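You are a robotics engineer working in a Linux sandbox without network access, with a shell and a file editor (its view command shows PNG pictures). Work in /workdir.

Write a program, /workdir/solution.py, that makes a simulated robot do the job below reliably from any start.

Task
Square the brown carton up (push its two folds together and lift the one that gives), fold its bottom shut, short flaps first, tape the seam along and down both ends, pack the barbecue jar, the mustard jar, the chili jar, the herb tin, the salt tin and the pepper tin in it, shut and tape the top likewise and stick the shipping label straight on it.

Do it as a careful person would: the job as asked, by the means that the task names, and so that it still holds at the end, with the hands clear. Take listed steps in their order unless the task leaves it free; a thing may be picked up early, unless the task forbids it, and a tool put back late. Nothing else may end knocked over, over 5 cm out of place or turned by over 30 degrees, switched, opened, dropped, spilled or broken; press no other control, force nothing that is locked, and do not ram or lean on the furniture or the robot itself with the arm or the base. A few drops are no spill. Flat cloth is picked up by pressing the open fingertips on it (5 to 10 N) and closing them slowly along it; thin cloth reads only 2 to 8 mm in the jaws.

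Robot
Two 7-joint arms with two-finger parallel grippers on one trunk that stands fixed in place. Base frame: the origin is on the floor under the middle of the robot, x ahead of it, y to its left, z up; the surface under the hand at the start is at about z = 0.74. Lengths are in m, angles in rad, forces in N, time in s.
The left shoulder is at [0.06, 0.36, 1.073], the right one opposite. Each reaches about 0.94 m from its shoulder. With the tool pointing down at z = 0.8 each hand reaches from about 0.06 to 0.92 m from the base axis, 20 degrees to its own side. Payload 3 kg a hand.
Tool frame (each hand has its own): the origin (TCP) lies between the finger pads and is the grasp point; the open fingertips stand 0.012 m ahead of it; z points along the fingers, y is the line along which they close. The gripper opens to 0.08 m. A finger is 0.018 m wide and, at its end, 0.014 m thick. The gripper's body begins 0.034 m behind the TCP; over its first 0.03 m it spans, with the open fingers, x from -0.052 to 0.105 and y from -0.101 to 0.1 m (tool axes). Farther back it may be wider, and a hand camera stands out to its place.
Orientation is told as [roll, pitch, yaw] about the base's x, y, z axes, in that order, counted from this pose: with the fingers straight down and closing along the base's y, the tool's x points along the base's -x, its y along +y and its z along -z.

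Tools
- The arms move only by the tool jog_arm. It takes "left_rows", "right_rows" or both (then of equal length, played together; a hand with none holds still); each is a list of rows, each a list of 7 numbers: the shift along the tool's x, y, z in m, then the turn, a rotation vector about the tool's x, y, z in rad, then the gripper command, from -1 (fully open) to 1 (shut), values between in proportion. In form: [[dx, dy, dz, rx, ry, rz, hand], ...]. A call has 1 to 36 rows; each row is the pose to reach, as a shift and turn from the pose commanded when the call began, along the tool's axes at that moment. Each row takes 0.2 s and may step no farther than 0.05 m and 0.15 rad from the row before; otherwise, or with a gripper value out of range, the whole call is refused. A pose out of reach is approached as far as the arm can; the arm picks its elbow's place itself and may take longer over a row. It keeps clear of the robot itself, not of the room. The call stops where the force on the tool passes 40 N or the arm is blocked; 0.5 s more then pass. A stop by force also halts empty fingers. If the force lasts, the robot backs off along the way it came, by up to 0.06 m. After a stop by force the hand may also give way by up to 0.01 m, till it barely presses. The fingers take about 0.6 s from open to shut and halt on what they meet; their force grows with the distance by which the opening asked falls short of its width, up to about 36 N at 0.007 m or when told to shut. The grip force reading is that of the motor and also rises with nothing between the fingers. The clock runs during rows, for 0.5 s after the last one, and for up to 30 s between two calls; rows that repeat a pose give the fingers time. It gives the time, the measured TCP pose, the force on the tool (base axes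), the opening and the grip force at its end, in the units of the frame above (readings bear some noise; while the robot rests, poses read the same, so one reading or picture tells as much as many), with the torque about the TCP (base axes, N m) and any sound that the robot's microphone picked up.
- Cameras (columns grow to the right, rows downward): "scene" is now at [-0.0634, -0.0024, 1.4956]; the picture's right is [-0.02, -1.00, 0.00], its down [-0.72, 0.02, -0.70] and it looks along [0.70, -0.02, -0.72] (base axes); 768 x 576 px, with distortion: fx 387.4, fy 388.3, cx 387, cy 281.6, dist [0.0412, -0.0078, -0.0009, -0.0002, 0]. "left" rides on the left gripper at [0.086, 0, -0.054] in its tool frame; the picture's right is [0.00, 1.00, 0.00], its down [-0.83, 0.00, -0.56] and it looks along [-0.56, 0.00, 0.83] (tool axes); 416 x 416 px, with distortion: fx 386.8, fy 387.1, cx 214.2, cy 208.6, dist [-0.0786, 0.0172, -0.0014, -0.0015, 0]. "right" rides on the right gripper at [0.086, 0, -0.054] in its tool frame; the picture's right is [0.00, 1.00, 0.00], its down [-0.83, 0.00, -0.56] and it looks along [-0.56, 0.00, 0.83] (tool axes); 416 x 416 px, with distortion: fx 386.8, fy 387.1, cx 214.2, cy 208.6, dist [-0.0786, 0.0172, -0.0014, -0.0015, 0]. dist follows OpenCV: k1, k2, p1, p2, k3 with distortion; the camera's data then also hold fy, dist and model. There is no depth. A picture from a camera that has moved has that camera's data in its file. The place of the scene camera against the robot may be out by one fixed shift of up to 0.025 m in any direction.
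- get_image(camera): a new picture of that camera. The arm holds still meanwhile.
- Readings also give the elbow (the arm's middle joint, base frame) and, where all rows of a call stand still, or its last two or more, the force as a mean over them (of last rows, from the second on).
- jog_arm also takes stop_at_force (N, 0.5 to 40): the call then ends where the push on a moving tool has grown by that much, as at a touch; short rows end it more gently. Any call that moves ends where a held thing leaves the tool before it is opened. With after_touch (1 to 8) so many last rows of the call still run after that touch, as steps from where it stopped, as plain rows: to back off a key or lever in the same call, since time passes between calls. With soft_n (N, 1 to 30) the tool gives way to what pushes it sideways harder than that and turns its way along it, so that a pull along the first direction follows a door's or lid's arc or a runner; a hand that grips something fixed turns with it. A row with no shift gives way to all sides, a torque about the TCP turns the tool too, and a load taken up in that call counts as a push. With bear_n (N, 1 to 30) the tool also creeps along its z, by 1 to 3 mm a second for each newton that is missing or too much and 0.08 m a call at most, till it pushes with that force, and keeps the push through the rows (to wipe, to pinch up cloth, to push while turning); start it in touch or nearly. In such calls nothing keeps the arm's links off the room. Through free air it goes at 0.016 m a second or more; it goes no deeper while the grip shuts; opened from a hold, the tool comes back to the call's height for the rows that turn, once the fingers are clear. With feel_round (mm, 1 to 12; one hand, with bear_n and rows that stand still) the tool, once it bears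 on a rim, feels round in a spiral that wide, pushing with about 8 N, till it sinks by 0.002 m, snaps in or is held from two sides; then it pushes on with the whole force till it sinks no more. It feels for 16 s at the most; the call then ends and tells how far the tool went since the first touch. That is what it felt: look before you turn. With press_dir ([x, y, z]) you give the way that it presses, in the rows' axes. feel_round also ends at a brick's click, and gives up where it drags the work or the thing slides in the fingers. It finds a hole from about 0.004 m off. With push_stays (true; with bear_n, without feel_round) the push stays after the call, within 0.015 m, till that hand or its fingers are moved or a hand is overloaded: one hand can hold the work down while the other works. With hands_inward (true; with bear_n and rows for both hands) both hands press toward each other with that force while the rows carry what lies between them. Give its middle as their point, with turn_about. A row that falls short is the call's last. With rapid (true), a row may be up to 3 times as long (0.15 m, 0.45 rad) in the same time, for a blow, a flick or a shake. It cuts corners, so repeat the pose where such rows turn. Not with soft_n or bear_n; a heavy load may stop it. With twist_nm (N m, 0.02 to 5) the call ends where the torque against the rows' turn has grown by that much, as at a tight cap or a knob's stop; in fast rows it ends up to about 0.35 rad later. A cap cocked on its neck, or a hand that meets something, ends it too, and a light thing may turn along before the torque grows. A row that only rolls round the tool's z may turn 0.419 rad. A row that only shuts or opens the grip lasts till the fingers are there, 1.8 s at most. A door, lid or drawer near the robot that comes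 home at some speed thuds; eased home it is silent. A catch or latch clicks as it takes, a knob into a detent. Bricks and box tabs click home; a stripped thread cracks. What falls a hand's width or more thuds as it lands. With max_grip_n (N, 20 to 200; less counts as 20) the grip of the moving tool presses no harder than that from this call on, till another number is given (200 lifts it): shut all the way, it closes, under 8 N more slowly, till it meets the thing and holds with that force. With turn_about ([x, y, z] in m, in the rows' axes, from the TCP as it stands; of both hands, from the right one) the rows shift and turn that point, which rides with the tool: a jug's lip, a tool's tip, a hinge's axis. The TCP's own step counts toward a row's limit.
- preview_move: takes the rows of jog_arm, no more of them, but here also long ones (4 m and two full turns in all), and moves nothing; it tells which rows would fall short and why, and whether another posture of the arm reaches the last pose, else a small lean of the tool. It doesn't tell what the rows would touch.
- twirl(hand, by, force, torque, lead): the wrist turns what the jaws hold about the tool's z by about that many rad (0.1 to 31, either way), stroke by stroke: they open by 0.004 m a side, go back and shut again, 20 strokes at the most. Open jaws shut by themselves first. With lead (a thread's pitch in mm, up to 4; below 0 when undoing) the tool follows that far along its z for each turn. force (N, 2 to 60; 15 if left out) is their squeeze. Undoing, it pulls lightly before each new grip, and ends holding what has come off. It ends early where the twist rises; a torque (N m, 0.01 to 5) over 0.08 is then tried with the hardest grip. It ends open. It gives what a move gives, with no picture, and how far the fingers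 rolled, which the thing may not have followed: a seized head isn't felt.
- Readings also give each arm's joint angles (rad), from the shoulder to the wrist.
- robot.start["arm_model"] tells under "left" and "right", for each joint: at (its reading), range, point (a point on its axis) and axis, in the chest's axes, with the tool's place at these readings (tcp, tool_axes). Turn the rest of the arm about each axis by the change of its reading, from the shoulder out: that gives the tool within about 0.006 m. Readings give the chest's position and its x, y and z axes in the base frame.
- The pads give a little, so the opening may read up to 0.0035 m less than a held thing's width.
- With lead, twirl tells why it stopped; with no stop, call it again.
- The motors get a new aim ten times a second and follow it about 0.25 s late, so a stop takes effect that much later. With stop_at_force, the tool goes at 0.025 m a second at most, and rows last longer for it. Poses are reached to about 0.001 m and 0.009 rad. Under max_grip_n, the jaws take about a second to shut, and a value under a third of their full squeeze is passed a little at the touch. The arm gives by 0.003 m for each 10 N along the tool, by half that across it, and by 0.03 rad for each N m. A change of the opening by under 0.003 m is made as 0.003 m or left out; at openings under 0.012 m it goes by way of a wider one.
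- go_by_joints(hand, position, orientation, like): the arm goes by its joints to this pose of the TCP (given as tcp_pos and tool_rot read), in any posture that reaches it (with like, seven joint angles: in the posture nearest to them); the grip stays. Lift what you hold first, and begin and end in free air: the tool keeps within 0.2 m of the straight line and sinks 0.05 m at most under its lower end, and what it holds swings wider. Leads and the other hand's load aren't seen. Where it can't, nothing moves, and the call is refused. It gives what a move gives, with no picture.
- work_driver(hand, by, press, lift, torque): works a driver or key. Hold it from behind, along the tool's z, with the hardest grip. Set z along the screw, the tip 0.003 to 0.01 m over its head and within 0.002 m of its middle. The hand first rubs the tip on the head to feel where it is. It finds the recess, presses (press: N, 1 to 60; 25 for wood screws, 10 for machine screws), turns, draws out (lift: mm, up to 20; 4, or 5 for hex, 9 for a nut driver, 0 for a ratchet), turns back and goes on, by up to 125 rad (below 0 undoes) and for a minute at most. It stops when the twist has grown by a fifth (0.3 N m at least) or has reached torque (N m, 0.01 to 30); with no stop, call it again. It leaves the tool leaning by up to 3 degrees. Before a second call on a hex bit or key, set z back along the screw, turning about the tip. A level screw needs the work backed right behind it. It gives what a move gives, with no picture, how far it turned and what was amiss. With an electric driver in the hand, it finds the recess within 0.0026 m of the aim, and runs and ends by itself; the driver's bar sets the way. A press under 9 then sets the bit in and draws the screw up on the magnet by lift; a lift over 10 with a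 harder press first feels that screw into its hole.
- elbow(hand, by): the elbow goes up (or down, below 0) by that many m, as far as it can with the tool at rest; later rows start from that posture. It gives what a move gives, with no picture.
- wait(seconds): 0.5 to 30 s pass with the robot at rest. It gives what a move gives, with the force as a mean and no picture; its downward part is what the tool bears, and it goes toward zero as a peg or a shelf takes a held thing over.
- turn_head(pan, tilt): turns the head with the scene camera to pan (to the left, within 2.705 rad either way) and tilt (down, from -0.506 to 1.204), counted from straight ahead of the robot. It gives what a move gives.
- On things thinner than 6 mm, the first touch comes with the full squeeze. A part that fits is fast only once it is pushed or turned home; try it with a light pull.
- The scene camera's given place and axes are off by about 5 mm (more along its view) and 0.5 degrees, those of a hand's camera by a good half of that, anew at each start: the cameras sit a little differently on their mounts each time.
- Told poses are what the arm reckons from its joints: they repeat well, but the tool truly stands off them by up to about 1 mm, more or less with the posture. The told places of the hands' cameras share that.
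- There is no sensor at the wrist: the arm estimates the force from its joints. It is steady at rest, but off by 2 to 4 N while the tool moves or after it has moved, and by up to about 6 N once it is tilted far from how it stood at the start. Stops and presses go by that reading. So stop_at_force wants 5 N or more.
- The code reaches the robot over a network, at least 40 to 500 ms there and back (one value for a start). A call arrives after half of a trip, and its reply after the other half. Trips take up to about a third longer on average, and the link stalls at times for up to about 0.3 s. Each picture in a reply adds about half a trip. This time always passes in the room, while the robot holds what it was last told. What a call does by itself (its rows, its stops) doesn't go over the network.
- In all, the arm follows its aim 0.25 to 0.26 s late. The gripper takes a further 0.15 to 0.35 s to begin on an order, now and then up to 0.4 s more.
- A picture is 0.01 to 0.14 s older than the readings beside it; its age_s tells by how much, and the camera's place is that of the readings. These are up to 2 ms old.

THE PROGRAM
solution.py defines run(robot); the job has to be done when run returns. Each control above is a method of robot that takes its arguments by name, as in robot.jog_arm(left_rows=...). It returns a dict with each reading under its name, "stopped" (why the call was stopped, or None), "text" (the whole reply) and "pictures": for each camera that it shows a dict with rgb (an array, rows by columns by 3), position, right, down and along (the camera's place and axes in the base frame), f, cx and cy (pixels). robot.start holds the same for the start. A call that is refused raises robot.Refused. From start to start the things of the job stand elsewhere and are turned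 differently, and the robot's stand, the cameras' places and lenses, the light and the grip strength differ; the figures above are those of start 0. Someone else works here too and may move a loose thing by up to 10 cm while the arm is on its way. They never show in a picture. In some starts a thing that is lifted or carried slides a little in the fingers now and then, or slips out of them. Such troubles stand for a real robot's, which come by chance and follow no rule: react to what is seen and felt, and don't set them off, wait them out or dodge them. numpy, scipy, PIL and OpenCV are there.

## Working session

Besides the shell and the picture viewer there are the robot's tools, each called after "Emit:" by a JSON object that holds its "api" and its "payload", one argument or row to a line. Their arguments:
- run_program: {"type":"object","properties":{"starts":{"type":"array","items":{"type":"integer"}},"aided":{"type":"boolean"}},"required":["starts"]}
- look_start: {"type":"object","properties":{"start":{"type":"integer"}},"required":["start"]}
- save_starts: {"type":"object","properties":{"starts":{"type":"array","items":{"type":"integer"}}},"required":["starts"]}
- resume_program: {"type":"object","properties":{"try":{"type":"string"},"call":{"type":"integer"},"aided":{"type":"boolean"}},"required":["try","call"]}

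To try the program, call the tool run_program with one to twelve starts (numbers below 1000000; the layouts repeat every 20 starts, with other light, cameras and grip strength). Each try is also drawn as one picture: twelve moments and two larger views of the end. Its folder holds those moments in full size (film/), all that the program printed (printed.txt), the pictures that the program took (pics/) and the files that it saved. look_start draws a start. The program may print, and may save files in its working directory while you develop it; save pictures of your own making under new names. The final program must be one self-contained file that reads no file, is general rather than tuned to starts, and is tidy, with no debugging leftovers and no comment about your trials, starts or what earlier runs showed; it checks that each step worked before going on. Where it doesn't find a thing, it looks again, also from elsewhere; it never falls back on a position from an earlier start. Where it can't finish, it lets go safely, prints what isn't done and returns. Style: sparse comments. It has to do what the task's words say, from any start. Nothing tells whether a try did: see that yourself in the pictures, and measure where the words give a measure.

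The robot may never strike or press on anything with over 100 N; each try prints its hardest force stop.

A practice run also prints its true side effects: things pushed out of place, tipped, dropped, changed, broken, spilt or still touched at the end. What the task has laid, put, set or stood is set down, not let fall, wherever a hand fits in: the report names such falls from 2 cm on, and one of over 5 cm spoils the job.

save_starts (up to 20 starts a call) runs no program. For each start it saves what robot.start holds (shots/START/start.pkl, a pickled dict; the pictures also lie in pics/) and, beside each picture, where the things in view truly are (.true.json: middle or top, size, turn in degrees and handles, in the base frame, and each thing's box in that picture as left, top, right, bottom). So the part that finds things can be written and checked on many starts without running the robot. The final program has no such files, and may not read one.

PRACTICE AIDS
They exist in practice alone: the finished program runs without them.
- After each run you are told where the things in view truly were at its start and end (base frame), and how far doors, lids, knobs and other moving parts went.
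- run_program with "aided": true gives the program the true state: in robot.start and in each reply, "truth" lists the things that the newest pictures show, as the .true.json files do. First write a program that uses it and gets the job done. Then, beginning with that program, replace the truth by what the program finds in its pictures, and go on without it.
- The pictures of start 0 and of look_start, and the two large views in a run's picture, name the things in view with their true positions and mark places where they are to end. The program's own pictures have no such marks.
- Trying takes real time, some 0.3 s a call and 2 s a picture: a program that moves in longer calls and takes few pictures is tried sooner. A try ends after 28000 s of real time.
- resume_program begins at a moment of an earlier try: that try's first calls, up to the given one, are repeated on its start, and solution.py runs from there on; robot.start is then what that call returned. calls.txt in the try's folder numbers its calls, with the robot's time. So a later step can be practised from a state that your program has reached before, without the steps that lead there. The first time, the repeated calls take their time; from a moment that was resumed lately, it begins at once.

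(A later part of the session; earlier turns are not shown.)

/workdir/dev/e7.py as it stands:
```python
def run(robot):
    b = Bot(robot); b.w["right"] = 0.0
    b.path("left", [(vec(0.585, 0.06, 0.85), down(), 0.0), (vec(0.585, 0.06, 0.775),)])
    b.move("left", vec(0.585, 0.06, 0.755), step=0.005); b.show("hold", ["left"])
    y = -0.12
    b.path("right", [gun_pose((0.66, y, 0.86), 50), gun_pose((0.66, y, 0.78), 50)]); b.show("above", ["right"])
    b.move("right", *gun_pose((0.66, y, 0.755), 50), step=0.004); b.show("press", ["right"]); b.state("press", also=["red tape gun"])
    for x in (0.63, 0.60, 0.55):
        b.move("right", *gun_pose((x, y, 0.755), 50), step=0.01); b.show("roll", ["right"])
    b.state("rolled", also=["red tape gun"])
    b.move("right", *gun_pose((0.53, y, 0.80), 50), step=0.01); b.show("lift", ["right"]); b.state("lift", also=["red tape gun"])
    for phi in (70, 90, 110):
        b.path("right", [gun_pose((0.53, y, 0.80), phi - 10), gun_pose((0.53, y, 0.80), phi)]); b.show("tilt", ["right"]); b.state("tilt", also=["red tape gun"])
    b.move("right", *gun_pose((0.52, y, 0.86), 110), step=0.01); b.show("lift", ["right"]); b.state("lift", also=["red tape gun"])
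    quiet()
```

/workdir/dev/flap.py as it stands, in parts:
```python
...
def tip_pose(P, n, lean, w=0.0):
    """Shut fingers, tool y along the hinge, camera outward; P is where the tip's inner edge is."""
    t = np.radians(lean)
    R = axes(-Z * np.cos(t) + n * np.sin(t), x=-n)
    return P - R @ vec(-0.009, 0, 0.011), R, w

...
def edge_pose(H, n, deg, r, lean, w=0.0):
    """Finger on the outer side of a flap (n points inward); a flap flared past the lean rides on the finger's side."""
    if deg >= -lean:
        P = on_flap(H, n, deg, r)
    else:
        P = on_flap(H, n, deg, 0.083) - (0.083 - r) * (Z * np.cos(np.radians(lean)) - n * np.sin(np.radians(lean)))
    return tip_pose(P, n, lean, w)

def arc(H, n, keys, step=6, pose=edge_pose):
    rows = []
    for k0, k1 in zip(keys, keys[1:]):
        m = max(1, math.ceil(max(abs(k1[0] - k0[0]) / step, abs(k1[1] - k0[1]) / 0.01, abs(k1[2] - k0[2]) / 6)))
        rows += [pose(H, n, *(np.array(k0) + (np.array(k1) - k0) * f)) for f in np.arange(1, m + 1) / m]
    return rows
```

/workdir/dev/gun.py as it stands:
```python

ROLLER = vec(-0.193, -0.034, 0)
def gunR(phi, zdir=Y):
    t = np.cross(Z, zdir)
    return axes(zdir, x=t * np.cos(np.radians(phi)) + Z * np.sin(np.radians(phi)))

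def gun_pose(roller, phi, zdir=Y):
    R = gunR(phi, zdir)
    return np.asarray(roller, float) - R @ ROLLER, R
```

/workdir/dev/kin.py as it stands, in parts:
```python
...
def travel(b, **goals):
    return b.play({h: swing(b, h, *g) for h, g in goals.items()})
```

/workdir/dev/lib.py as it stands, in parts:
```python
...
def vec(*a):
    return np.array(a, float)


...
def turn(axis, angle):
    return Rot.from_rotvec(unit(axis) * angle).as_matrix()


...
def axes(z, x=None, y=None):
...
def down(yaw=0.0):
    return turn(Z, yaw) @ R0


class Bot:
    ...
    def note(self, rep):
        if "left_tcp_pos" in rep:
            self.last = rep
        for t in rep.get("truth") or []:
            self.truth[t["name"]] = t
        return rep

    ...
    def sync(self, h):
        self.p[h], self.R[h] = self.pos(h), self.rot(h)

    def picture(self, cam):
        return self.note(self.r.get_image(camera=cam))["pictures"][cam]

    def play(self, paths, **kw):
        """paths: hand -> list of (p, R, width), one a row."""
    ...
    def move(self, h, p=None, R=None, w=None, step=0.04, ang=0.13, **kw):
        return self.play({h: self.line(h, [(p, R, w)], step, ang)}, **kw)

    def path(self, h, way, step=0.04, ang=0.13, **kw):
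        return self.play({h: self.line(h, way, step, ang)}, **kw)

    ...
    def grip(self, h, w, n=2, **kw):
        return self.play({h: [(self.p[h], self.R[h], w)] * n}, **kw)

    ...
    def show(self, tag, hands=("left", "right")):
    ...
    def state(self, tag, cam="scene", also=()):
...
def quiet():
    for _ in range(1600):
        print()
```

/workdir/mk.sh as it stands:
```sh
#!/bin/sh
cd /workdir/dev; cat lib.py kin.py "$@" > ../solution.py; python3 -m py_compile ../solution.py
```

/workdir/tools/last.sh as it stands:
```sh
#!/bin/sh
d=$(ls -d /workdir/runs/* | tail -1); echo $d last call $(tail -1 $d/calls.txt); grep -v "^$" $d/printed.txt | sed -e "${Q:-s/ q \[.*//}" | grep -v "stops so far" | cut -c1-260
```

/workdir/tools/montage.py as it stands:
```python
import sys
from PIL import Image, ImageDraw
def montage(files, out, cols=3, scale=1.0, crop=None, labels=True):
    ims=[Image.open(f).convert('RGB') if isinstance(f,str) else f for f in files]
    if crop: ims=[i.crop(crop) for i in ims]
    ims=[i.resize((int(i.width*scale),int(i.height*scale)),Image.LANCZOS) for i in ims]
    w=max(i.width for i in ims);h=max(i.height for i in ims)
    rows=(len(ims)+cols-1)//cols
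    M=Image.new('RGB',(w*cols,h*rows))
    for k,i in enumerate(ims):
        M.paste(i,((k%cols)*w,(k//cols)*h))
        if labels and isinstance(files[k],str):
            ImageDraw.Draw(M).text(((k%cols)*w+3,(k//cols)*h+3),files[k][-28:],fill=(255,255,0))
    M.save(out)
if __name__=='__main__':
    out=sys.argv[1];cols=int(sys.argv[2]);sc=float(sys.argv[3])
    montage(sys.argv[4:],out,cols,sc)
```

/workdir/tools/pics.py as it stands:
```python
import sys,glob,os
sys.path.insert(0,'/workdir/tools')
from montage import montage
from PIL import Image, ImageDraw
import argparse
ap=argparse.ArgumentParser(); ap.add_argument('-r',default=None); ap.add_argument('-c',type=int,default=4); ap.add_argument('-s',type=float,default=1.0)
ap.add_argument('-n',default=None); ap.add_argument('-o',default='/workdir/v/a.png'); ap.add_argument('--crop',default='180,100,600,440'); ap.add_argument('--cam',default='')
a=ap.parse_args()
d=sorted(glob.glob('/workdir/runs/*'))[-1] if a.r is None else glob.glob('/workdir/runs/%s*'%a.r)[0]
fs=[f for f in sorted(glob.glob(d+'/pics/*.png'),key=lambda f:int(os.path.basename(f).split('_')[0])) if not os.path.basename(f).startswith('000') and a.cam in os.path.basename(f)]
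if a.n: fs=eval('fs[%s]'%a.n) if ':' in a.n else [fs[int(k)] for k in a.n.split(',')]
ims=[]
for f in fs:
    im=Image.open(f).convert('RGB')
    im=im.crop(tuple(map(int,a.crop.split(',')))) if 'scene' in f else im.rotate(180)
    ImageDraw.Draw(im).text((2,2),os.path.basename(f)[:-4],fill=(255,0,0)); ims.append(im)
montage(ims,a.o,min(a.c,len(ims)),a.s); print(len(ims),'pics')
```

```bash
cd /workdir
cat > dev/e15.py <<'E'

def run(robot):
    b = Bot(robot); b.w = {"left": 0.08, "right": 0.0}
    C = vec(0.549, 0.0, 0.926)
    d = turn(Z, np.radians(36)) @ X; side = np.cross(Z, d)
    HR, HL = C - side * 0.085, C + side * 0.085
    p, R, _ = edge_pose(HL, -side, -70, 0.065, 35)
    b.path("left", [(b.p["left"] + Z * 0.07 + side * 0.015,), (p + side * 0.04 + Z * 0.09, R, 0.0), (p + side * 0.04,), (p,)]); b.show("out"); b.state("out")
    b.play({"left": arc(HL, -side, [(-70, 0.065, 35), (20, 0.065, 35), (40, 0.055, 45), (80, 0.055, 45)])}); b.show("shut"); b.state("shut")
    b.note(robot.wait(seconds=20)); b.state("held")
    b.play({"left": arc(HL, -side, [(80, 0.055, 45), (15, 0.06, 45)]), "right": arc(HR, side, [(80, 0.055, 45), (15, 0.06, 45)])}); b.show("free"); b.state("free", also=["red tape gun"])
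    travel(b, left=(vec(0.45, 0.3, 1.1), down(), 0.05), right=(vec(0.5, -0.37, 1.05), down(), 0.05)); b.state("away", also=["red tape gun"])
    g = b.truth["red tape gun"]; yaw = np.radians(g["yaw"])
    G = np.array(g["handles"][0]) + turn(Z, yaw) @ X * 0.04
    b.path("right", [(G + Z * 0.12, down(yaw), 0.05), (G,)])
    b.grip("right", 0.0, 3); b.show("grip", ["right"])
    b.move("right", G + Z * 0.3, step=0.03); b.show("lift", ["right"]); b.state("lift", also=["red tape gun"])
    quiet()
E
./mk.sh flap.py e15.py
```

```text
(no output)
```

Emit:
{"api": "resume_program", "payload": {
  "try": "028_start4",
  "call": 146,
  "aided": true
}}

```text
start 4: the program ran to its end; ended at 503 s after 14 calls; force stops 0; side effects: mo gun is still touched; picture: runs/029_start4/film.png
truly, at the start (base frame, m): brown carton middle [0.585, 0.035, 0.742], turned -90.0 degrees; barbecue jar middle [0.671, 0.405, 0.777], turned -100.0 degrees; brown carton inside top [0.54, 0.035, 0.828], turned -90.0 degrees; mustard jar middle [0.768, 0.135, 0.777], turned 111.0 degrees; chili jar middle [0.772, -0.035, 0.777], turned 102.0 degrees; herb tin middle [0.582, 0.281, 0.769], turned 166.0 degrees; salt tin middle [0.483, 0.392, 0.769], turned 5.0 degrees; pepper tin middle [0.716, 0.299, 0.769], turned 125.0 degrees; shipping label middle [0.66, -0.51, 0.815], turned -90.0 degrees; brown carton back wall middle [0.585, -0.135, 0.752], turned to 178.0 degrees (shut 90.0, open 0.0); brown carton back bottom flap middle [0.491, -0.135, 0.752], turned to 0.0 degrees (shut 90.0, open 0.0); brown carton back top flap middle [0.679, -0.135, 0.752], turned to 0.0 degrees (shut 90.0, open 0.0); brown carton right bottom flap middle [0.495, -0.17, 0.745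], turned to -0.0 degrees (shut 90.0, open 0.0); red tape gun middle [0.584, -0.361, 0.769], turned 10.0 degrees; brown carton left wall middle [0.585, 0.07, 0.749], turned to 2.0 degrees (shut 90.0, open 0.0); brown carton front bottom flap middle [0.491, 0.035, 0.742], turned to 0.0 degrees (shut 90.0, open 0.0)
truly, at the end (base frame, m): brown carton middle [0.498, 0.069, 0.876], turned -143.0 degrees; barbecue jar middle [0.671, 0.405, 0.777], turned -100.0 degrees; brown carton inside top [0.55, 0.0, 0.921], turned -143.0 degrees; chili jar middle [0.772, -0.035, 0.777], turned 102.0 degrees; herb tin middle [0.583, 0.307, 0.769], turned 167.0 degrees; salt tin middle [0.483, 0.392, 0.769], turned 5.0 degrees; pepper tin middle [0.716, 0.299, 0.769], turned 125.0 degrees; shipping label middle [0.66, -0.51, 0.815], turned -90.0 degrees; red tape gun middle [0.585, -0.358, 1.067], turned 10.0 degrees; brown carton front bottom flap middle [0.516, 0.045, 0.958], turned to 44.6 degrees (shut 90.0, open 0.0); brown carton left bottom flap middle [0.61, 0.046, 0.924], turned to 88.7 degrees (shut 90.0, open 0.0); label feeder middle [0.686, -0.51, 0.777], turned -90.0 degrees; brown carton back bottom flap middle [0.579, -0.049, 0.957], turned to 45.5 degrees (shut 90.0, open 0.0); brown carton right bottom flap middle [0.485, -0.05, 0.924], turned to 88.7 degrees (shut 90.0, open 0.0); brown carton back wall middle [0.597, -0.074, 0.876], turned to 92.1 degrees (shut 90.0, open 0.0); brown carton right wall middle [0.45, -0.075, 0.876], turned to 87.9 degrees (shut 90.0, open 0.0)
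truly, parts that move: brown carton back wall turns from 90 (shut) to 0 (open) degrees: 178 at the start, 92.1 to 178 on the way, 92.1 at the end; brown carton back bottom flap turns from 90 (shut) to 0 (open) degrees: 0 at the start, -109.7 to 90 on the way, 45.5 at the end; brown carton back top flap turns from 90 (shut) to 0 (open) degrees: 0 at the start, -0.4 to 2.5 on the way, 1.4 at the end; brown carton right bottom flap turns from 90 (shut) to 0 (open) degrees: -0 at the start, -0 to 95 on the way, 88.7 at the end; brown carton left wall turns from 90 (shut) to 0 (open) degrees: 2 at the start, 2 to 87.9 on the way, 87.9 at the end; brown carton front bottom flap turns from 90 (shut) to 0 (open) degrees: 0 at the start, -112.2 to 90 on the way, 44.6 at the end; brown carton left bottom flap turns from 90 (shut) to 0 (open) degrees: 64.4 at the start, 64.3 to 95.6 on the way, 88.7 at the end; brown carton right wall turns from 90 (shut) to 0 (open) degrees: 87.6 at the start, 87.2 to 87.9 on the way, 87.9 at the end
9; rtf=-0.4
## away t=495.9 backW=92.1; bbf=45.5; brown carton [0.498, 0.069, 0.876] y-143.0 t90; fbf=44.6; inside [0.55, 0.0, 0.921] y-143.0 tNone; lbf=88.7; leftW=87.9; rbf=88.7; red tape gun [0.584, -0.361, 0.769] y10.0 t0; rightW=87.9
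== grip t=499.9 stopped: None
   r [ 0.532 -0.385  0.767] e [-2  2 -2] r0.00 F [-1.8 -0.4 -0.2] T [-0.4, -0.43, -0.17] w 0.0219 gf 34.3 q [-0.   0.4 -0.   2.4  0.1  0.3 -0.3]
   > stops so far: 4, the hardest at 45 N
== lift t=502.5 stopped: None
   r [ 0.534 -0.385  1.067] e [-1  2 -2] r0.02 F [-0.6 -0.6 -6. ] T [-0.34, 0.18, -0.22] w 0.0219 gf 34.1 q [ 0.  -0.2 -0.1  2.3 -0.   1.1 -0.2]
   > stops so far: 4, the hardest at 45 N
## lift t=502.5 backW=92.1; bbf=45.5; brown carton [0.498, 0.069, 0.876] y-143.0 t90; fbf=44.6; inside [0.55, 0.0, 0.921] y-143.0 tNone; lbf=88.7; leftW=87.9; rbf=88.7; red tape gun [0.585, -0.358, 1.067] y10.0 t1; rightW=87.9
```

```bash
cd /workdir; tools/last.sh
```

```text
/workdir/runs/029_start4 last call 160 502.6 s get_image
== out t=461.2 stopped: None
   l [0.451 0.135 0.939] e [ 0  0 -1] r0.00 F [0.  0.1 0.3] T [-0.35, 0.03, 0.07] w 0.0 gf 26.4
   r [ 0.577 -0.036  0.944] e [-2  3  0] r0.00 F [ 2.5 -0.1  5.9] T [0.0, 0.17, -0.17] w 0.0 gf 26.2
## out t=461.2 backW=92.2; bbf=90; brown carton [0.497, 0.072, 0.876] y-143.0 t90; btf=-0.4; fbf=-56.7; ftf=2; inside [0.549, 0.002, 0.921] y-143.0 tNone; lbf=89.7; leftW=87.8; ltf=-0; rbf=89.7; rightW=87.8
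== shut t=467.1 stopped: None
   l [0.523 0.037 0.943] e [1 0 3] r0.01 F [-2.9  3.9  9.7] T [-0.13, 0.02, 0.02] w 0.0 gf 26.6
   r [ 0.578 -0.038  0.944] e [-1  1 -1] r0.00 F [ 4.4 -3.8  5.2] T [-0.11, 0.16, -0.23] w 0.0 gf 26.5
## shut t=467.1 backW=92.3; bbf=90; brown carton [0.5, 0.068, 0.876] y-143.0 t90; btf=2.5; fbf=90; ftf=-0.8; inside [0.551, -0.001, 0.921] y-143.0 tNone; lbf=89.8; leftW=87.7; ltf=-0; rbf=89.8; rightW=87.7; rtf=-0.4
## held t=487.9 backW=92.3; bbf=90; brown carton [0.5, 0.068, 0.876] y-143.0 t90; btf=2.4; fbf=90; ftf=-0.8; inside [0.551, -0.001, 0.921] y-143.0 tNone; lbf=89.8; leftW=87.7; ltf=-0; rbf=89.8; rightW=87.7; rtf=-0.4
== free t=490.8 stopped: None
   l [0.498 0.071 0.986] e [ 0  0 -1] r0.01 F [-0.2 -0.7  0. ] T [-0.17, -0.02, 0.09] w 0.0 gf 26.5
   r [ 0.599 -0.069  0.983] e [-1  2 -3] r0.01 F [ 0.6 -1.8 -0.1] T [0.0, 0.03, -0.3] w 0.0 gf 26.4
## free t=490.8 backW=92.1; bbf=45.5; brown carton [0.498, 0.069, 0.876] y-143.0 t90; btf=1.4; fbf=44.6; ftf=0.3; inside [0.55, 0.0, 0.921] y-143.0 tNone; lbf=88.7; leftW=87.9; ltf=-0; rbf=88.7; rightW=87.9; rtf=-0.4
## away t=495.9 backW=92.1; bbf=45.5; brown carton [0.498, 0.069, 0.876] y-143.0 t90; fbf=44.6; inside [0.55, 0.0, 0.921] y-143.0 tNone; lbf=88.7; leftW=87.9; rbf=88.7; red tape gun [0.584, -0.361, 0.769] y10.0 t0; rightW=87.9
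== grip t=499.9 stopped: None
   r [ 0.532 -0.385  0.767] e [-2  2 -2] r0.00 F [-1.8 -0.4 -0.2] T [-0.4, -0.43, -0.17] w 0.0219 gf 34.3
== lift t=502.5 stopped: None
   r [ 0.534 -0.385  1.067] e [-1  2 -2] r0.02 F [-0.6 -0.6 -6. ] T [-0.34, 0.18, -0.22] w 0.0219 gf 34.1
## lift t=502.5 backW=92.1; bbf=45.5; brown carton [0.498, 0.069, 0.876] y-143.0 t90; fbf=44.6; inside [0.55, 0.0, 0.921] y-143.0 tNone; lbf=88.7; leftW=87.9; rbf=88.7; red tape gun [0.585, -0.358, 1.067] y10.0 t1; rightW=87.9
```

```bash
cd /workdir
cat > dev/e16.py <<'E'

def run(robot):
    b = Bot(robot); b.w = {"left": 0.05, "right": 0.0}
    C = vec(0.549, -0.001, 0.9297)
    d = turn(Z, np.radians(36)) @ X; side = np.cross(Z, d)
    RL = axes(-Z, x=-d)
    P = C - d * 0.06 + Z * 0.012
    travel(b, left=(P + Z * 0.1, RL, 0.05))
    b.move("left", P + Z * 0.005, step=0.015); b.move("left", P - Z * 0.004, step=0.003); b.show("press", ["left"]); b.state("press")
    E = C + d * 0.1237
    def g(s, z, phi): return (*gun_pose(E + d * s + Z * z, phi, side), 0.0)
    travel(b, right=g(0.05, 0.05, 90)); b.show("over", ["right"]); b.state("over", also=["red tape gun"])
    b.path("right", [g(0.03, -0.055, 95)]); b.show("beside", ["right"]); b.state("beside", also=["red tape gun"])
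    b.path("right", [g(0.0, -0.055, 95)], step=0.005); b.show("touch"); b.state("touch", also=["red tape gun"])
    b.path("right", [g(0.0, -0.005, 95)], step=0.005); b.show("up"); b.state("up")
    b.path("right", [g(-0.002, 0.004, 90), g(-0.01, 0.006, 80), g(-0.04, 0.004, 75)], step=0.004, ang=0.05); b.show("top"); b.state("top", also=["red tape gun"])
    quiet()
E
./mk.sh flap.py gun.py e16.py
```

```text
(no output)
```

Emit:
{"api": "resume_program", "payload": {
  "try": "029_start4",
  "call": 160,
  "aided": true
}}

```text
start 4: the program ran to its end; ended at 529 s after 14 calls; force stops 0; side effects: mo carton back bottom is still touched; mo carton front bottom is still touched; mo gun is still touched; picture: runs/030_start4/film.png
truly, at the start (base frame, m): brown carton middle [0.585, 0.035, 0.742], turned -90.0 degrees; barbecue jar middle [0.671, 0.405, 0.777], turned -100.0 degrees; brown carton inside top [0.54, 0.035, 0.828], turned -90.0 degrees; mustard jar middle [0.768, 0.135, 0.777], turned 111.0 degrees; chili jar middle [0.772, -0.035, 0.777], turned 102.0 degrees; herb tin middle [0.582, 0.281, 0.769], turned 166.0 degrees; salt tin middle [0.483, 0.392, 0.769], turned 5.0 degrees; pepper tin middle [0.716, 0.299, 0.769], turned 125.0 degrees; shipping label middle [0.66, -0.51, 0.815], turned -90.0 degrees; brown carton back wall middle [0.585, -0.135, 0.752], turned to 178.0 degrees (shut 90.0, open 0.0); brown carton back bottom flap middle [0.491, -0.135, 0.752], turned to 0.0 degrees (shut 90.0, open 0.0); brown carton back top flap middle [0.679, -0.135, 0.752], turned to 0.0 degrees (shut 90.0, open 0.0); brown carton right bottom flap middle [0.495, -0.17, 0.745], turned to -0.0 degrees (shut 90.0, open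 0.0); red tape gun middle [0.584, -0.361, 0.769], turned 10.0 degrees; brown carton left wall middle [0.585, 0.07, 0.749], turned to 2.0 degrees (shut 90.0, open 0.0); brown carton front bottom flap middle [0.491, 0.035, 0.742], turned to 0.0 degrees (shut 90.0, open 0.0)
truly, at the end (base frame, m): brown carton middle [0.497, 0.067, 0.876], turned -143.0 degrees; barbecue jar middle [0.671, 0.405, 0.777], turned -100.0 degrees; brown carton inside top [0.55, -0.002, 0.921], turned -143.0 degrees; mustard jar middle [0.768, 0.135, 0.777], turned 111.0 degrees; herb tin middle [0.583, 0.307, 0.769], turned 167.0 degrees; salt tin middle [0.483, 0.392, 0.769], turned 5.0 degrees; pepper tin middle [0.716, 0.299, 0.769], turned 125.0 degrees; shipping label middle [0.66, -0.51, 0.815], turned -90.0 degrees; brown carton right bottom flap middle [0.485, -0.052, 0.923], turned to 90.0 degrees (shut 90.0, open 0.0); brown carton back bottom flap middle [0.571, -0.041, 0.927], turned to 90.3 degrees (shut 90.0, open 0.0); brown carton front bottom flap middle [0.523, 0.033, 0.927], turned to 90.3 degrees (shut 90.0, open 0.0); red tape gun middle [0.635, 0.061, 1.09], turned 37.0 degrees; brown carton right wall middle [0.45, -0.077, 0.876], turned to 87.8 degrees (shut 90.0, open 0.0); brown carton back wall middle [0.597, -0.075, 0.876], turned to 92.2 degrees (shut 90.0, open 0.0); brown carton left bottom flap middle [0.609, 0.044, 0.923], turned to 90.0 degrees (shut 90.0, open 0.0); brown carton right top flap middle [0.449, -0.077, 0.787], turned to -0.4 degrees (shut 90.0, open 0.0)
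truly, parts that move: brown carton back wall turns from 90 (shut) to 0 (open) degrees: 178 at the start, 92.1 to 178 on the way, 92.2 at the end; brown carton back bottom flap turns from 90 (shut) to 0 (open) degrees: 0 at the start, 0 to 90.3 on the way, 90.3 at the end; brown carton back top flap turns from 90 (shut) to 0 (open) degrees: 0 at the start, -0.4 to 2.5 on the way, 1.4 at the end; brown carton right bottom flap turns from 90 (shut) to 0 (open) degrees: -0 at the start, -0 to 95 on the way, 90 at the end; brown carton left wall turns from 90 (shut) to 0 (open) degrees: 2 at the start, 2 to 2 on the way, 2 at the end; brown carton front bottom flap turns from 90 (shut) to 0 (open) degrees: 0 at the start, -60.2 to 90.3 on the way, 90.3 at the end; brown carton left bottom flap turns from 90 (shut) to 0 (open) degrees: 95.6 at the start, 88.7 to 95.6 on the way, 90 at the end; brown carton right wall turns from 90 (shut) to 0 (open) degrees: 87.9 at the start, 87.7 to 87.9 on the way, 87.8 at the end
7 (row 7: the arm is stretched; short by 0.005 m and 0.0 rad)
   > heard: rip
   > stops so far: 4, the hardest at 45 N
## up t=521.5 backW=92.2; bbf=89.7; brown carton [0.498, 0.068, 0.876] y-143.0 t90; fbf=89.8; ftf=1.7; inside [0.55, -0.002, 0.921] y-143.0 tNone; lbf=89.7; rbf=89.7; rightW=87.8; rtf=-0.4
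== top t=528.6 stopped: None
   l [ 0.5   -0.036  0.94 ] e [0 0 3] r0.00 F [-0.9 -0.6  6.9] T [-0.09, 0.31, -0.02] w 0.0495 gf 0.0 q [ 0.5  0.3  0.3  2.  -0.1  0.8  1.4]
   r [0.604 0.04  1.137] e [2 2 8] r0.01 F [4.9 0.1 5.2] T [0.45, -0.68, -0.29] w 0.0243 gf 33.8 q [-0.5  1.4  1.6  1.5  0.1  1.2  1.3]
   > heard: rip, rip
   > stops so far: 4, the hardest at 45 N
## top t=528.6 backW=92.2; bbf=90.3; brown carton [0.497, 0.067, 0.876] y-143.0 t90; fbf=90.3; inside [0.55, -0.002, 0.921] y-143.0 tNone; lbf=90; rbf=90; red tape gun [0.635, 0.061, 1.09] y37.0 t90; rightW=87.8; rtf=-0.4
```

```bash
cd /workdir; tools/last.sh; python3 tools/pics.py -c 3 -s 1.3 --crop 230,100,560,400
```

```text
/workdir/runs/030_start4 last call 174 528.7 s get_image
== press t=509.0 stopped: None
   l [ 0.501 -0.035  0.941] e [1 1 3] r0.01 F [ 1.8 -0.4  8.6] T [-0.08, 0.14, 0.08] w 0.0489 gf 0.1
## press t=509.0 backW=92.2; bbf=89.2; brown carton [0.499, 0.068, 0.876] y-143.0 t90; fbf=89.3; inside [0.551, -0.001, 0.921] y-143.0 tNone; lbf=89.7; rbf=89.7; rightW=87.8; rtf=-0.4
== over t=513.0 stopped: out of reach
   r [0.685 0.043 1.159] e [0 0 0] r0.00 F [ 1.5  0.5 -6.6] T [-0.15, 0.17, -0.07] w 0.0219 gf 33.8
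   > right hand out of reach, approached as far as the arm can: row 13 (row 13: the arm is stretched; short by 0.01 m and 0.052 rad)
## over t=513.0 backW=92.2; bbf=89.8; brown carton [0.499, 0.069, 0.876] y-143.0 t90; fbf=89.9; inside [0.551, -0.001, 0.921] y-143.0 tNone; lbf=89.7; rbf=89.7; red tape gun [0.721, 0.045, 1.112] y-19.0 t69; rightW=87.8; rtf=-0.4
== beside t=514.4 stopped: out of reach
   r [0.686 0.049 1.149] e [0 0 0] r0.00 F [ 0.9 -1.6 -7.6] T [0.02, 0.21, -0.28] w 0.0219 gf 33.9
   > right hand out of reach, approached as far as the arm can: row 1 (row 1: the arm is stretched; short by 0.02 m and 0.087 rad)
## beside t=514.4 backW=92.2; bbf=89.7; brown carton [0.499, 0.068, 0.876] y-143.0 t90; fbf=89.8; inside [0.551, -0.001, 0.921] y-143.0 tNone; lbf=89.7; rbf=89.7; red tape gun [0.72, 0.05, 1.102] y-21.0 t70; rightW=87.8; rtf=-0.4
== touch t=519.3 stopped: out of reach
   l [ 0.5   -0.035  0.941] e [0 1 3] r0.00 F [-0.5 -1.2  7.5] T [-0.04, 0.23, -0.03] w 0.0492 gf 0.1
   r [0.689 0.098 1.069] e [0 0 0] r0.00 F [ 4.9 -0.1 -6.6] T [0.33, -0.51, -0.46] w 0.0222 gf 33.7
   > right hand out of reach, approached as far as the arm can: row 21 (row 21: the arm is stretched; short by 0.005 m and 0.017 rad)
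   > heard: rip
## touch t=519.3 backW=92.2; bbf=89.7; brown carton [0.498, 0.068, 0.876] y-143.0 t90; fbf=89.8; ftf=1.8; inside [0.55, -0.001, 0.921] y-143.0 tNone; lbf=89.7; rbf=89.7; red tape gun [0.703, 0.105, 1.012] y-135.0 t90; rightW=87.8; rtf=-0.4
== up t=521.5 stopped: out of reach
   l [ 0.5   -0.036  0.941] e [0 1 3] r0.00 F [-0.7 -1.5  7.3] T [-0.08, 0.25, 0.0] w 0.0492 gf 0.1
   r [0.689 0.1   1.096] e [0 0 0] r0.00 F [ 5.5  1.4 -7.6] T [0.43, -0.75, -0.3] w 0.0225 gf 33.8
   > right hand out of reach, approached as far as the arm can: row 7 (row 7: the arm is stretched; short by 0.005 m and 0.0 rad)
   > heard: rip
## up t=521.5 backW=92.2; bbf=89.7; brown carton [0.498, 0.068, 0.876] y-143.0 t90; fbf=89.8; ftf=1.7; inside [0.55, -0.002, 0.921] y-143.0 tNone; lbf=89.7; rbf=89.7; rightW=87.8; rtf=-0.4
== top t=528.6 stopped: None
   l [ 0.5   -0.036  0.94 ] e [0 0 3] r0.00 F [-0.9 -0.6  6.9] T [-0.09, 0.31, -0.02] w 0.0495 gf 0.0
   r [0.604 0.04  1.137] e [2 2 8] r0.01 F [4.9 0.1 5.2] T [0.45, -0.68, -0.29] w 0.0243 gf 33.8
   > heard: rip, rip
## top t=528.6 backW=92.2; bbf=90.3; brown carton [0.497, 0.067, 0.876] y-143.0 t90; fbf=90.3; inside [0.55, -0.002, 0.921] y-143.0 tNone; lbf=90; rbf=90; red tape gun [0.635, 0.061, 1.09] y37.0 t90; rightW=87.8; rtf=-0.4
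7 pics
```

View /workdir/v/a.png

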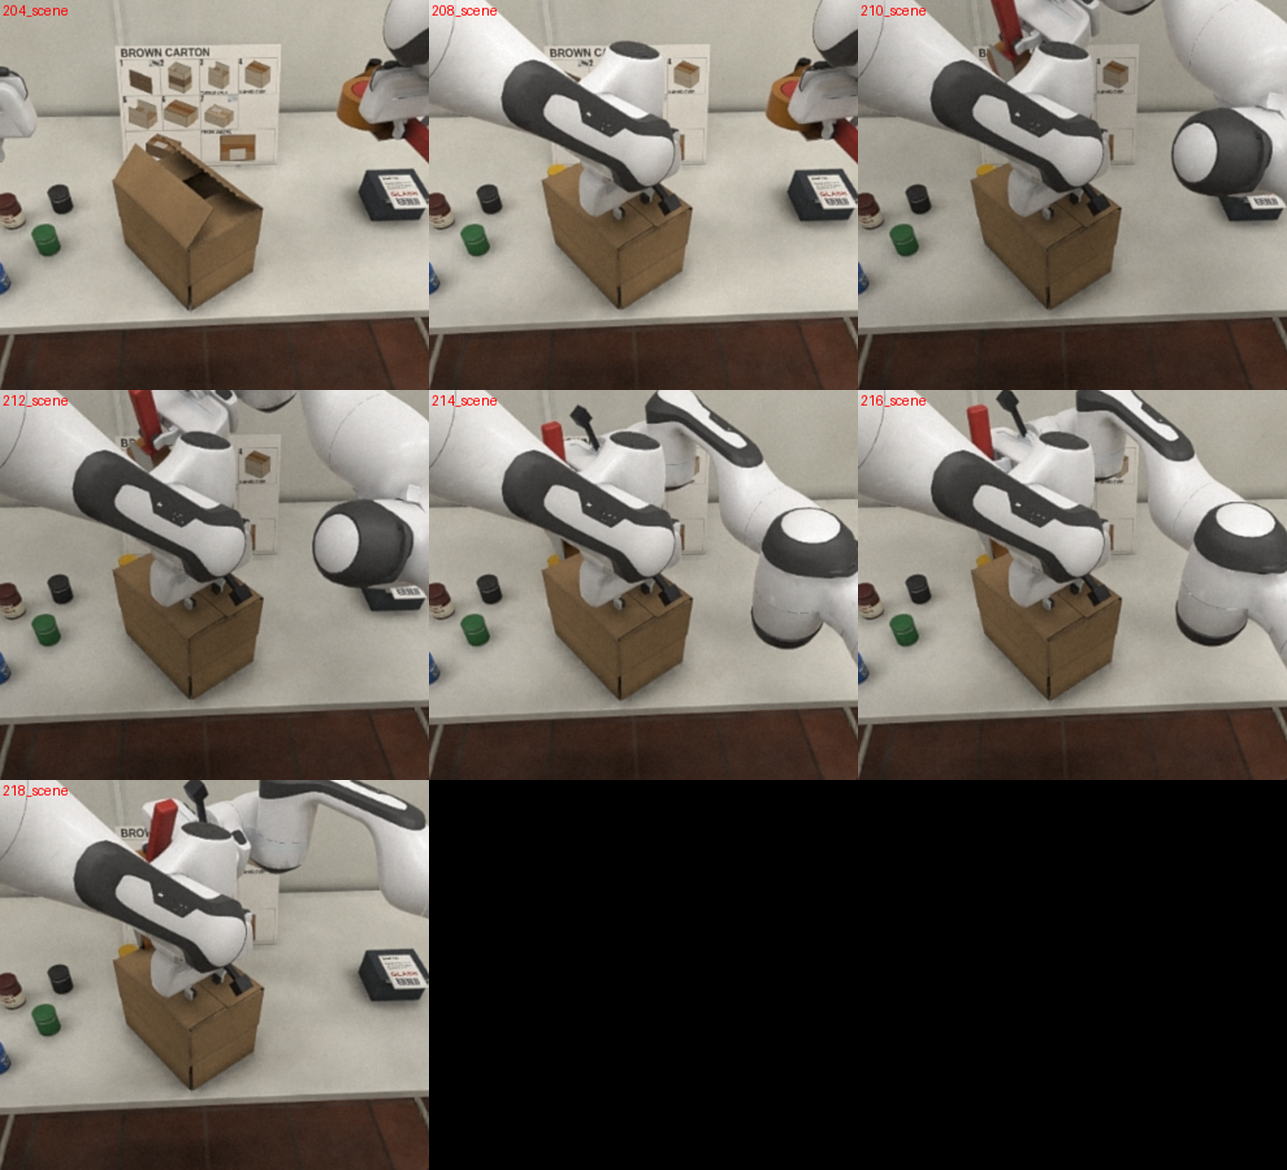

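```bash
cd /workdir
cat > dev/e17.py <<'E'

def run(robot):
    b = Bot(robot); b.w = {"left": 0.05, "right": 0.0}
    C = vec(0.548, -0.003, 0.9297)
    d = turn(Z, np.radians(36)) @ X; side = np.cross(Z, d)
    E = C + d * 0.1237; N = C - d * 0.1237
    def g(s, z, phi, E=E): return (*gun_pose(E + d * s + Z * z, phi, side), 0.0)
    b.p["right"], b.R["right"] = g(-0.04, 0.004, 75)[:2]
    b.sync("right")
    b.move("left", b.p["left"] + Z * 0.07 + side * 0.04, step=0.02); b.state("lifted")
    p, R, _ = tip_pose(C + side * 0.058 + d * 0.02, -side, 35)
    travel(b, left=(p + Z * 0.05 + side * 0.03, R, 0.0)); b.picture("left"); b.path("left", [(p + Z * 0.01,)]); b.move("left", p - Z * 0.007, step=0.004); b.show("side")
    b.path("right", [g(-0.12, 0.006, 60)], step=0.01); b.show("mid"); b.state("mid", also=["red tape gun"])
    b.path("right", [g(0.01, 0.006, 35, N)], step=0.01); b.show("end"); b.state("end", also=["red tape gun"])
    b.path("right", [g(-0.004, 0.004, 25, N), g(-0.008, -0.005, 15, N), g(-0.008, -0.055, 10, N)], step=0.004, ang=0.05); b.show("down"); b.state("down", also=["red tape gun"])
    for phi in (25, 35, 45, 52):
        b.path("right", [g(-0.008, -0.055, phi, N)], ang=0.05); b.show("cut %d" % phi, ["right"]); b.picture("scene")
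    b.path("right", [g(-0.05, -0.055, 45, N)], step=0.01); b.show("off", ["right"]); b.state("off")
    quiet()
E
./mk.sh flap.py gun.py e17.py
```

```text
(no output)
```

Emit:
{"api": "resume_program", "payload": {
  "try": "030_start4",
  "call": 174,
  "aided": true
}}

```text
start 4: the program ran to its end; ended at 564 s after 23 calls; force stops 1, the hardest at 46 N; side effects: mo carton front bottom is still touched; mo gun is still touched; picture: runs/031_start4/film.png
truly, at the start (base frame, m): brown carton middle [0.585, 0.035, 0.742], turned -90.0 degrees; barbecue jar middle [0.671, 0.405, 0.777], turned -100.0 degrees; brown carton inside top [0.54, 0.035, 0.828], turned -90.0 degrees; mustard jar middle [0.768, 0.135, 0.777], turned 111.0 degrees; chili jar middle [0.772, -0.035, 0.777], turned 102.0 degrees; herb tin middle [0.582, 0.281, 0.769], turned 166.0 degrees; salt tin middle [0.483, 0.392, 0.769], turned 5.0 degrees; pepper tin middle [0.716, 0.299, 0.769], turned 125.0 degrees; shipping label middle [0.66, -0.51, 0.815], turned -90.0 degrees; brown carton back wall middle [0.585, -0.135, 0.752], turned to 178.0 degrees (shut 90.0, open 0.0); brown carton back bottom flap middle [0.491, -0.135, 0.752], turned to 0.0 degrees (shut 90.0, open 0.0); brown carton back top flap middle [0.679, -0.135, 0.752], turned to 0.0 degrees (shut 90.0, open 0.0); brown carton right bottom flap middle [0.495, -0.17, 0.745], turned to -0.0 degrees (shut 90.0, open 0.0); red tape gun middle [0.584, -0.361, 0.769], turned 10.0 degrees; brown carton left wall middle [0.585, 0.07, 0.749], turned to 2.0 degrees (shut 90.0, open 0.0); brown carton front bottom flap middle [0.491, 0.035, 0.742], turned to 0.0 degrees (shut 90.0, open 0.0)
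truly, at the end (base frame, m): brown carton middle [0.502, 0.068, 0.876], turned -142.0 degrees; barbecue jar middle [0.671, 0.405, 0.777], turned -100.0 degrees; brown carton inside top [0.555, -0.001, 0.921], turned -142.0 degrees; herb tin middle [0.583, 0.307, 0.769], turned 167.0 degrees; salt tin middle [0.483, 0.392, 0.769], turned 5.0 degrees; pepper tin middle [0.716, 0.299, 0.769], turned 125.0 degrees; brown carton front bottom flap middle [0.528, 0.034, 0.927], turned to 90.2 degrees (shut 90.0, open 0.0); red tape gun middle [0.357, -0.143, 1.011], turned 36.0 degrees; brown carton back bottom flap middle [0.577, -0.039, 0.927], turned to 90.2 degrees (shut 90.0, open 0.0); brown carton right bottom flap middle [0.491, -0.052, 0.923], turned to 89.9 degrees (shut 90.0, open 0.0); brown carton left wall middle [0.649, 0.072, 0.876], turned to 87.8 degrees (shut 90.0, open 0.0); brown carton front top flap middle [0.502, 0.068, 0.783], turned to -0.2 degrees (shut 90.0, open 0.0); brown carton right wall middle [0.456, -0.078, 0.876], turned to 87.8 degrees (shut 90.0, open 0.0); brown carton right top flap middle [0.456, -0.078, 0.787], turned to -0.4 degrees (shut 90.0, open 0.0)
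truly, parts that move: brown carton back wall turns from 90 (shut) to 0 (open) degrees: 178 at the start, 92.1 to 178 on the way, 92.2 at the end; brown carton back bottom flap turns from 90 (shut) to 0 (open) degrees: 0 at the start, 0 to 90.3 on the way, 90.2 at the end; brown carton back top flap turns from 90 (shut) to 0 (open) degrees: 0 at the start, 0 to 0 on the way, 0 at the end; brown carton right bottom flap turns from 90 (shut) to 0 (open) degrees: -0 at the start, -0 to 90 on the way, 89.9 at the end; brown carton left wall turns from 90 (shut) to 0 (open) degrees: 2 at the start, 2 to 87.9 on the way, 87.8 at the end; brown carton front bottom flap turns from 90 (shut) to 0 (open) degrees: 0 at the start, 0 to 90.3 on the way, 90.2 at the end; brown carton left bottom flap turns from 90 (shut) to 0 (open) degrees: 88.7 at the start, 88.7 to 90 on the way, 90 at the end; brown carton right wall turns from 90 (shut) to 0 (open) degrees: 87.9 at the start, 87.8 to 87.9 on the way, 87.8 at the end
0.4]
   > stops so far: 5, the hardest at 46 N
== cut 45 t=560.1 stopped: None
   r [ 0.349 -0.147  1.039] e [-1 -1  4] r0.01 F [-1.  -3.  -6.3] T [-0.42, 0.09, -0.63] w 0.0219 gf 34.2 q [-1.5  1.3  1.5  2.6  0.2  1.1  0.5]
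   > stops so far: 5, the hardest at 46 N
== cut 52 t=561.6 stopped: None
   r [ 0.366 -0.136  1.051] e [-1 -1  3] r0.02 F [-1.5 -2.6 -6.6] T [-0.52, 0.33, -0.45] w 0.0219 gf 34.6 q [-1.5  1.3  1.5  2.6  0.3  1.1  0.6]
   > heard: snap
   > stops so far: 5, the hardest at 46 N
== off t=563.9 stopped: None
   r [ 0.315 -0.172  1.039] e [-1 -1  4] r0.01 F [ 0.   0.1 -6.6] T [-0.18, 0.08, -0.38] w 0.0219 gf 34.1 q [-1.7  1.3  1.5  2.7  0.2  1.2  0.5]
   > stops so far: 5, the hardest at 46 N
## off t=563.9 bbf=90.2; brown carton [0.502, 0.068, 0.876] y-142.0 t90; fbf=90.2; ftf=-0.2; inside [0.555, -0.001, 0.921] y-142.0 tNone; leftW=87.8; rbf=89.9; rightW=87.8; rtf=-0.4
```

```bash
cd /workdir; tools/last.sh; python3 tools/pics.py -c 4 -s 1.1 --crop 230,100,560,400 -n=1:
```

```text
/workdir/runs/031_start4 last call 197 564.0 s get_image
## lifted t=531.2 bbf=90.3; brown carton [0.497, 0.068, 0.876] y-143.0 t90; fbf=90.3; inside [0.549, -0.002, 0.921] y-143.0 tNone; lbf=90; leftW=87.8; rbf=90; rightW=87.8
== side t=537.5 stopped: stopped in row 5 (left hand): the force on the tool passed its limit at 46 N (the readings are from after the stop); the commanded pose is now the measured one
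   l [0.525 0.065 0.944] e [0 0 0] r0.00 F [2.  0.5 4.2] T [-0.22, 0.19, 0.05] w 0.0003 gf 0.0
   r [0.605 0.038 1.14 ] e [ 0 -2  3] r0.01 F [ 1.  -1.6  1.8] T [-0.11, -0.12, -0.41] w 0.0219 gf 34.1
   > heard: rip
   > stopped in row 5 (left hand): the force on the tool passed its limit at 46 N (the readings are from after the stop); the commanded pose is now the measured one
== mid t=541.0 stopped: None
   l [0.524 0.065 0.944] e [-1  0  0] r0.00 F [-1.1 -0.2  6.1] T [-0.18, 0.13, 0.06] w 0.0003 gf 0.6
   r [ 0.496 -0.041  1.126] e [-1 -1  6] r0.02 F [ 3.2 -0.7  5.2] T [0.53, -0.85, -0.19] w 0.0222 gf 34.2
   > heard: rip, rip
## mid t=541.0 bbf=90.3; brown carton [0.501, 0.067, 0.876] y-144.0 t90; fbf=90.3; ftf=0; inside [0.552, -0.002, 0.921] y-144.0 tNone; leftW=87.8; rbf=90; red tape gun [0.533, -0.016, 1.087] y36.0 t90; rightW=87.8; rtf=-0.4
== end t=545.7 stopped: None
   l [0.524 0.065 0.944] e [-1  0  0] r0.00 F [ 0.3 -0.9  4.3] T [-0.27, 0.11, 0.02] w 0.0 gf 0.1
   r [ 0.342 -0.152  1.078] e [-2 -1  4] r0.00 F [ 0.7 -1.5 -2.3] T [0.23, -0.38, -0.29] w 0.0222 gf 34.1
   > heard: rip, rip, rip
## end t=545.7 bbf=90.3; brown carton [0.5, 0.067, 0.876] y-144.0 t90; fbf=90.3; ftf=0.1; inside [0.552, -0.002, 0.921] y-144.0 tNone; leftW=87.8; rbf=90; red tape gun [0.388, -0.12, 1.061] y36.0 t90; rightW=87.8; rtf=-0.4
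== down t=555.0 stopped: None
   l [0.525 0.066 0.943] e [0 1 0] r0.00 F [1.3 0.5 5. ] T [-0.22, 0.02, 0.07] w 0.0 gf 0.0
   r [ 0.291 -0.19   0.945] e [-2 -1  4] r0.02 F [ 0.3 -2.2 -6.4] T [-0.23, 0.16, -0.07] w 0.0219 gf 33.6
## down t=555.0 bbf=90.2; brown carton [0.502, 0.068, 0.876] y-142.0 t90; fbf=90.2; ftf=-0.2; inside [0.555, -0.001, 0.921] y-142.0 tNone; leftW=87.8; rbf=90; red tape gun [0.338, -0.157, 0.951] y35.0 t90; rightW=87.8; rtf=-0.4
== cut 25 t=557.0 stopped: None
   r [ 0.31  -0.176  0.991] e [-2 -1  4] r0.01 F [-0.7 -3.8 -5.3] T [-0.38, 0.21, -0.66] w 0.0219 gf 34.0
== cut 35 t=558.6 stopped: None
   r [ 0.327 -0.163  1.017] e [-2 -1  3] r0.01 F [ 0.8 -2.6 -7.1] T [-0.03, 0.05, -0.53] w 0.0219 gf 33.9
== cut 45 t=560.1 stopped: None
   r [ 0.349 -0.147  1.039] e [-1 -1  4] r0.01 F [-1.  -3.  -6.3] T [-0.42, 0.09, -0.63] w 0.0219 gf 34.2
== cut 52 t=561.6 stopped: None
   r [ 0.366 -0.136  1.051] e [-1 -1  3] r0.02 F [-1.5 -2.6 -6.6] T [-0.52, 0.33, -0.45] w 0.0219 gf 34.6
   > heard: snap
== off t=563.9 stopped: None
   r [ 0.315 -0.172  1.039] e [-1 -1  4] r0.01 F [ 0.   0.1 -6.6] T [-0.18, 0.08, -0.38] w 0.0219 gf 34.1
## off t=563.9 bbf=90.2; brown carton [0.502, 0.068, 0.876] y-142.0 t90; fbf=90.2; ftf=-0.2; inside [0.555, -0.001, 0.921] y-142.0 tNone; leftW=87.8; rbf=89.9; rightW=87.8; rtf=-0.4
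10 pics
```

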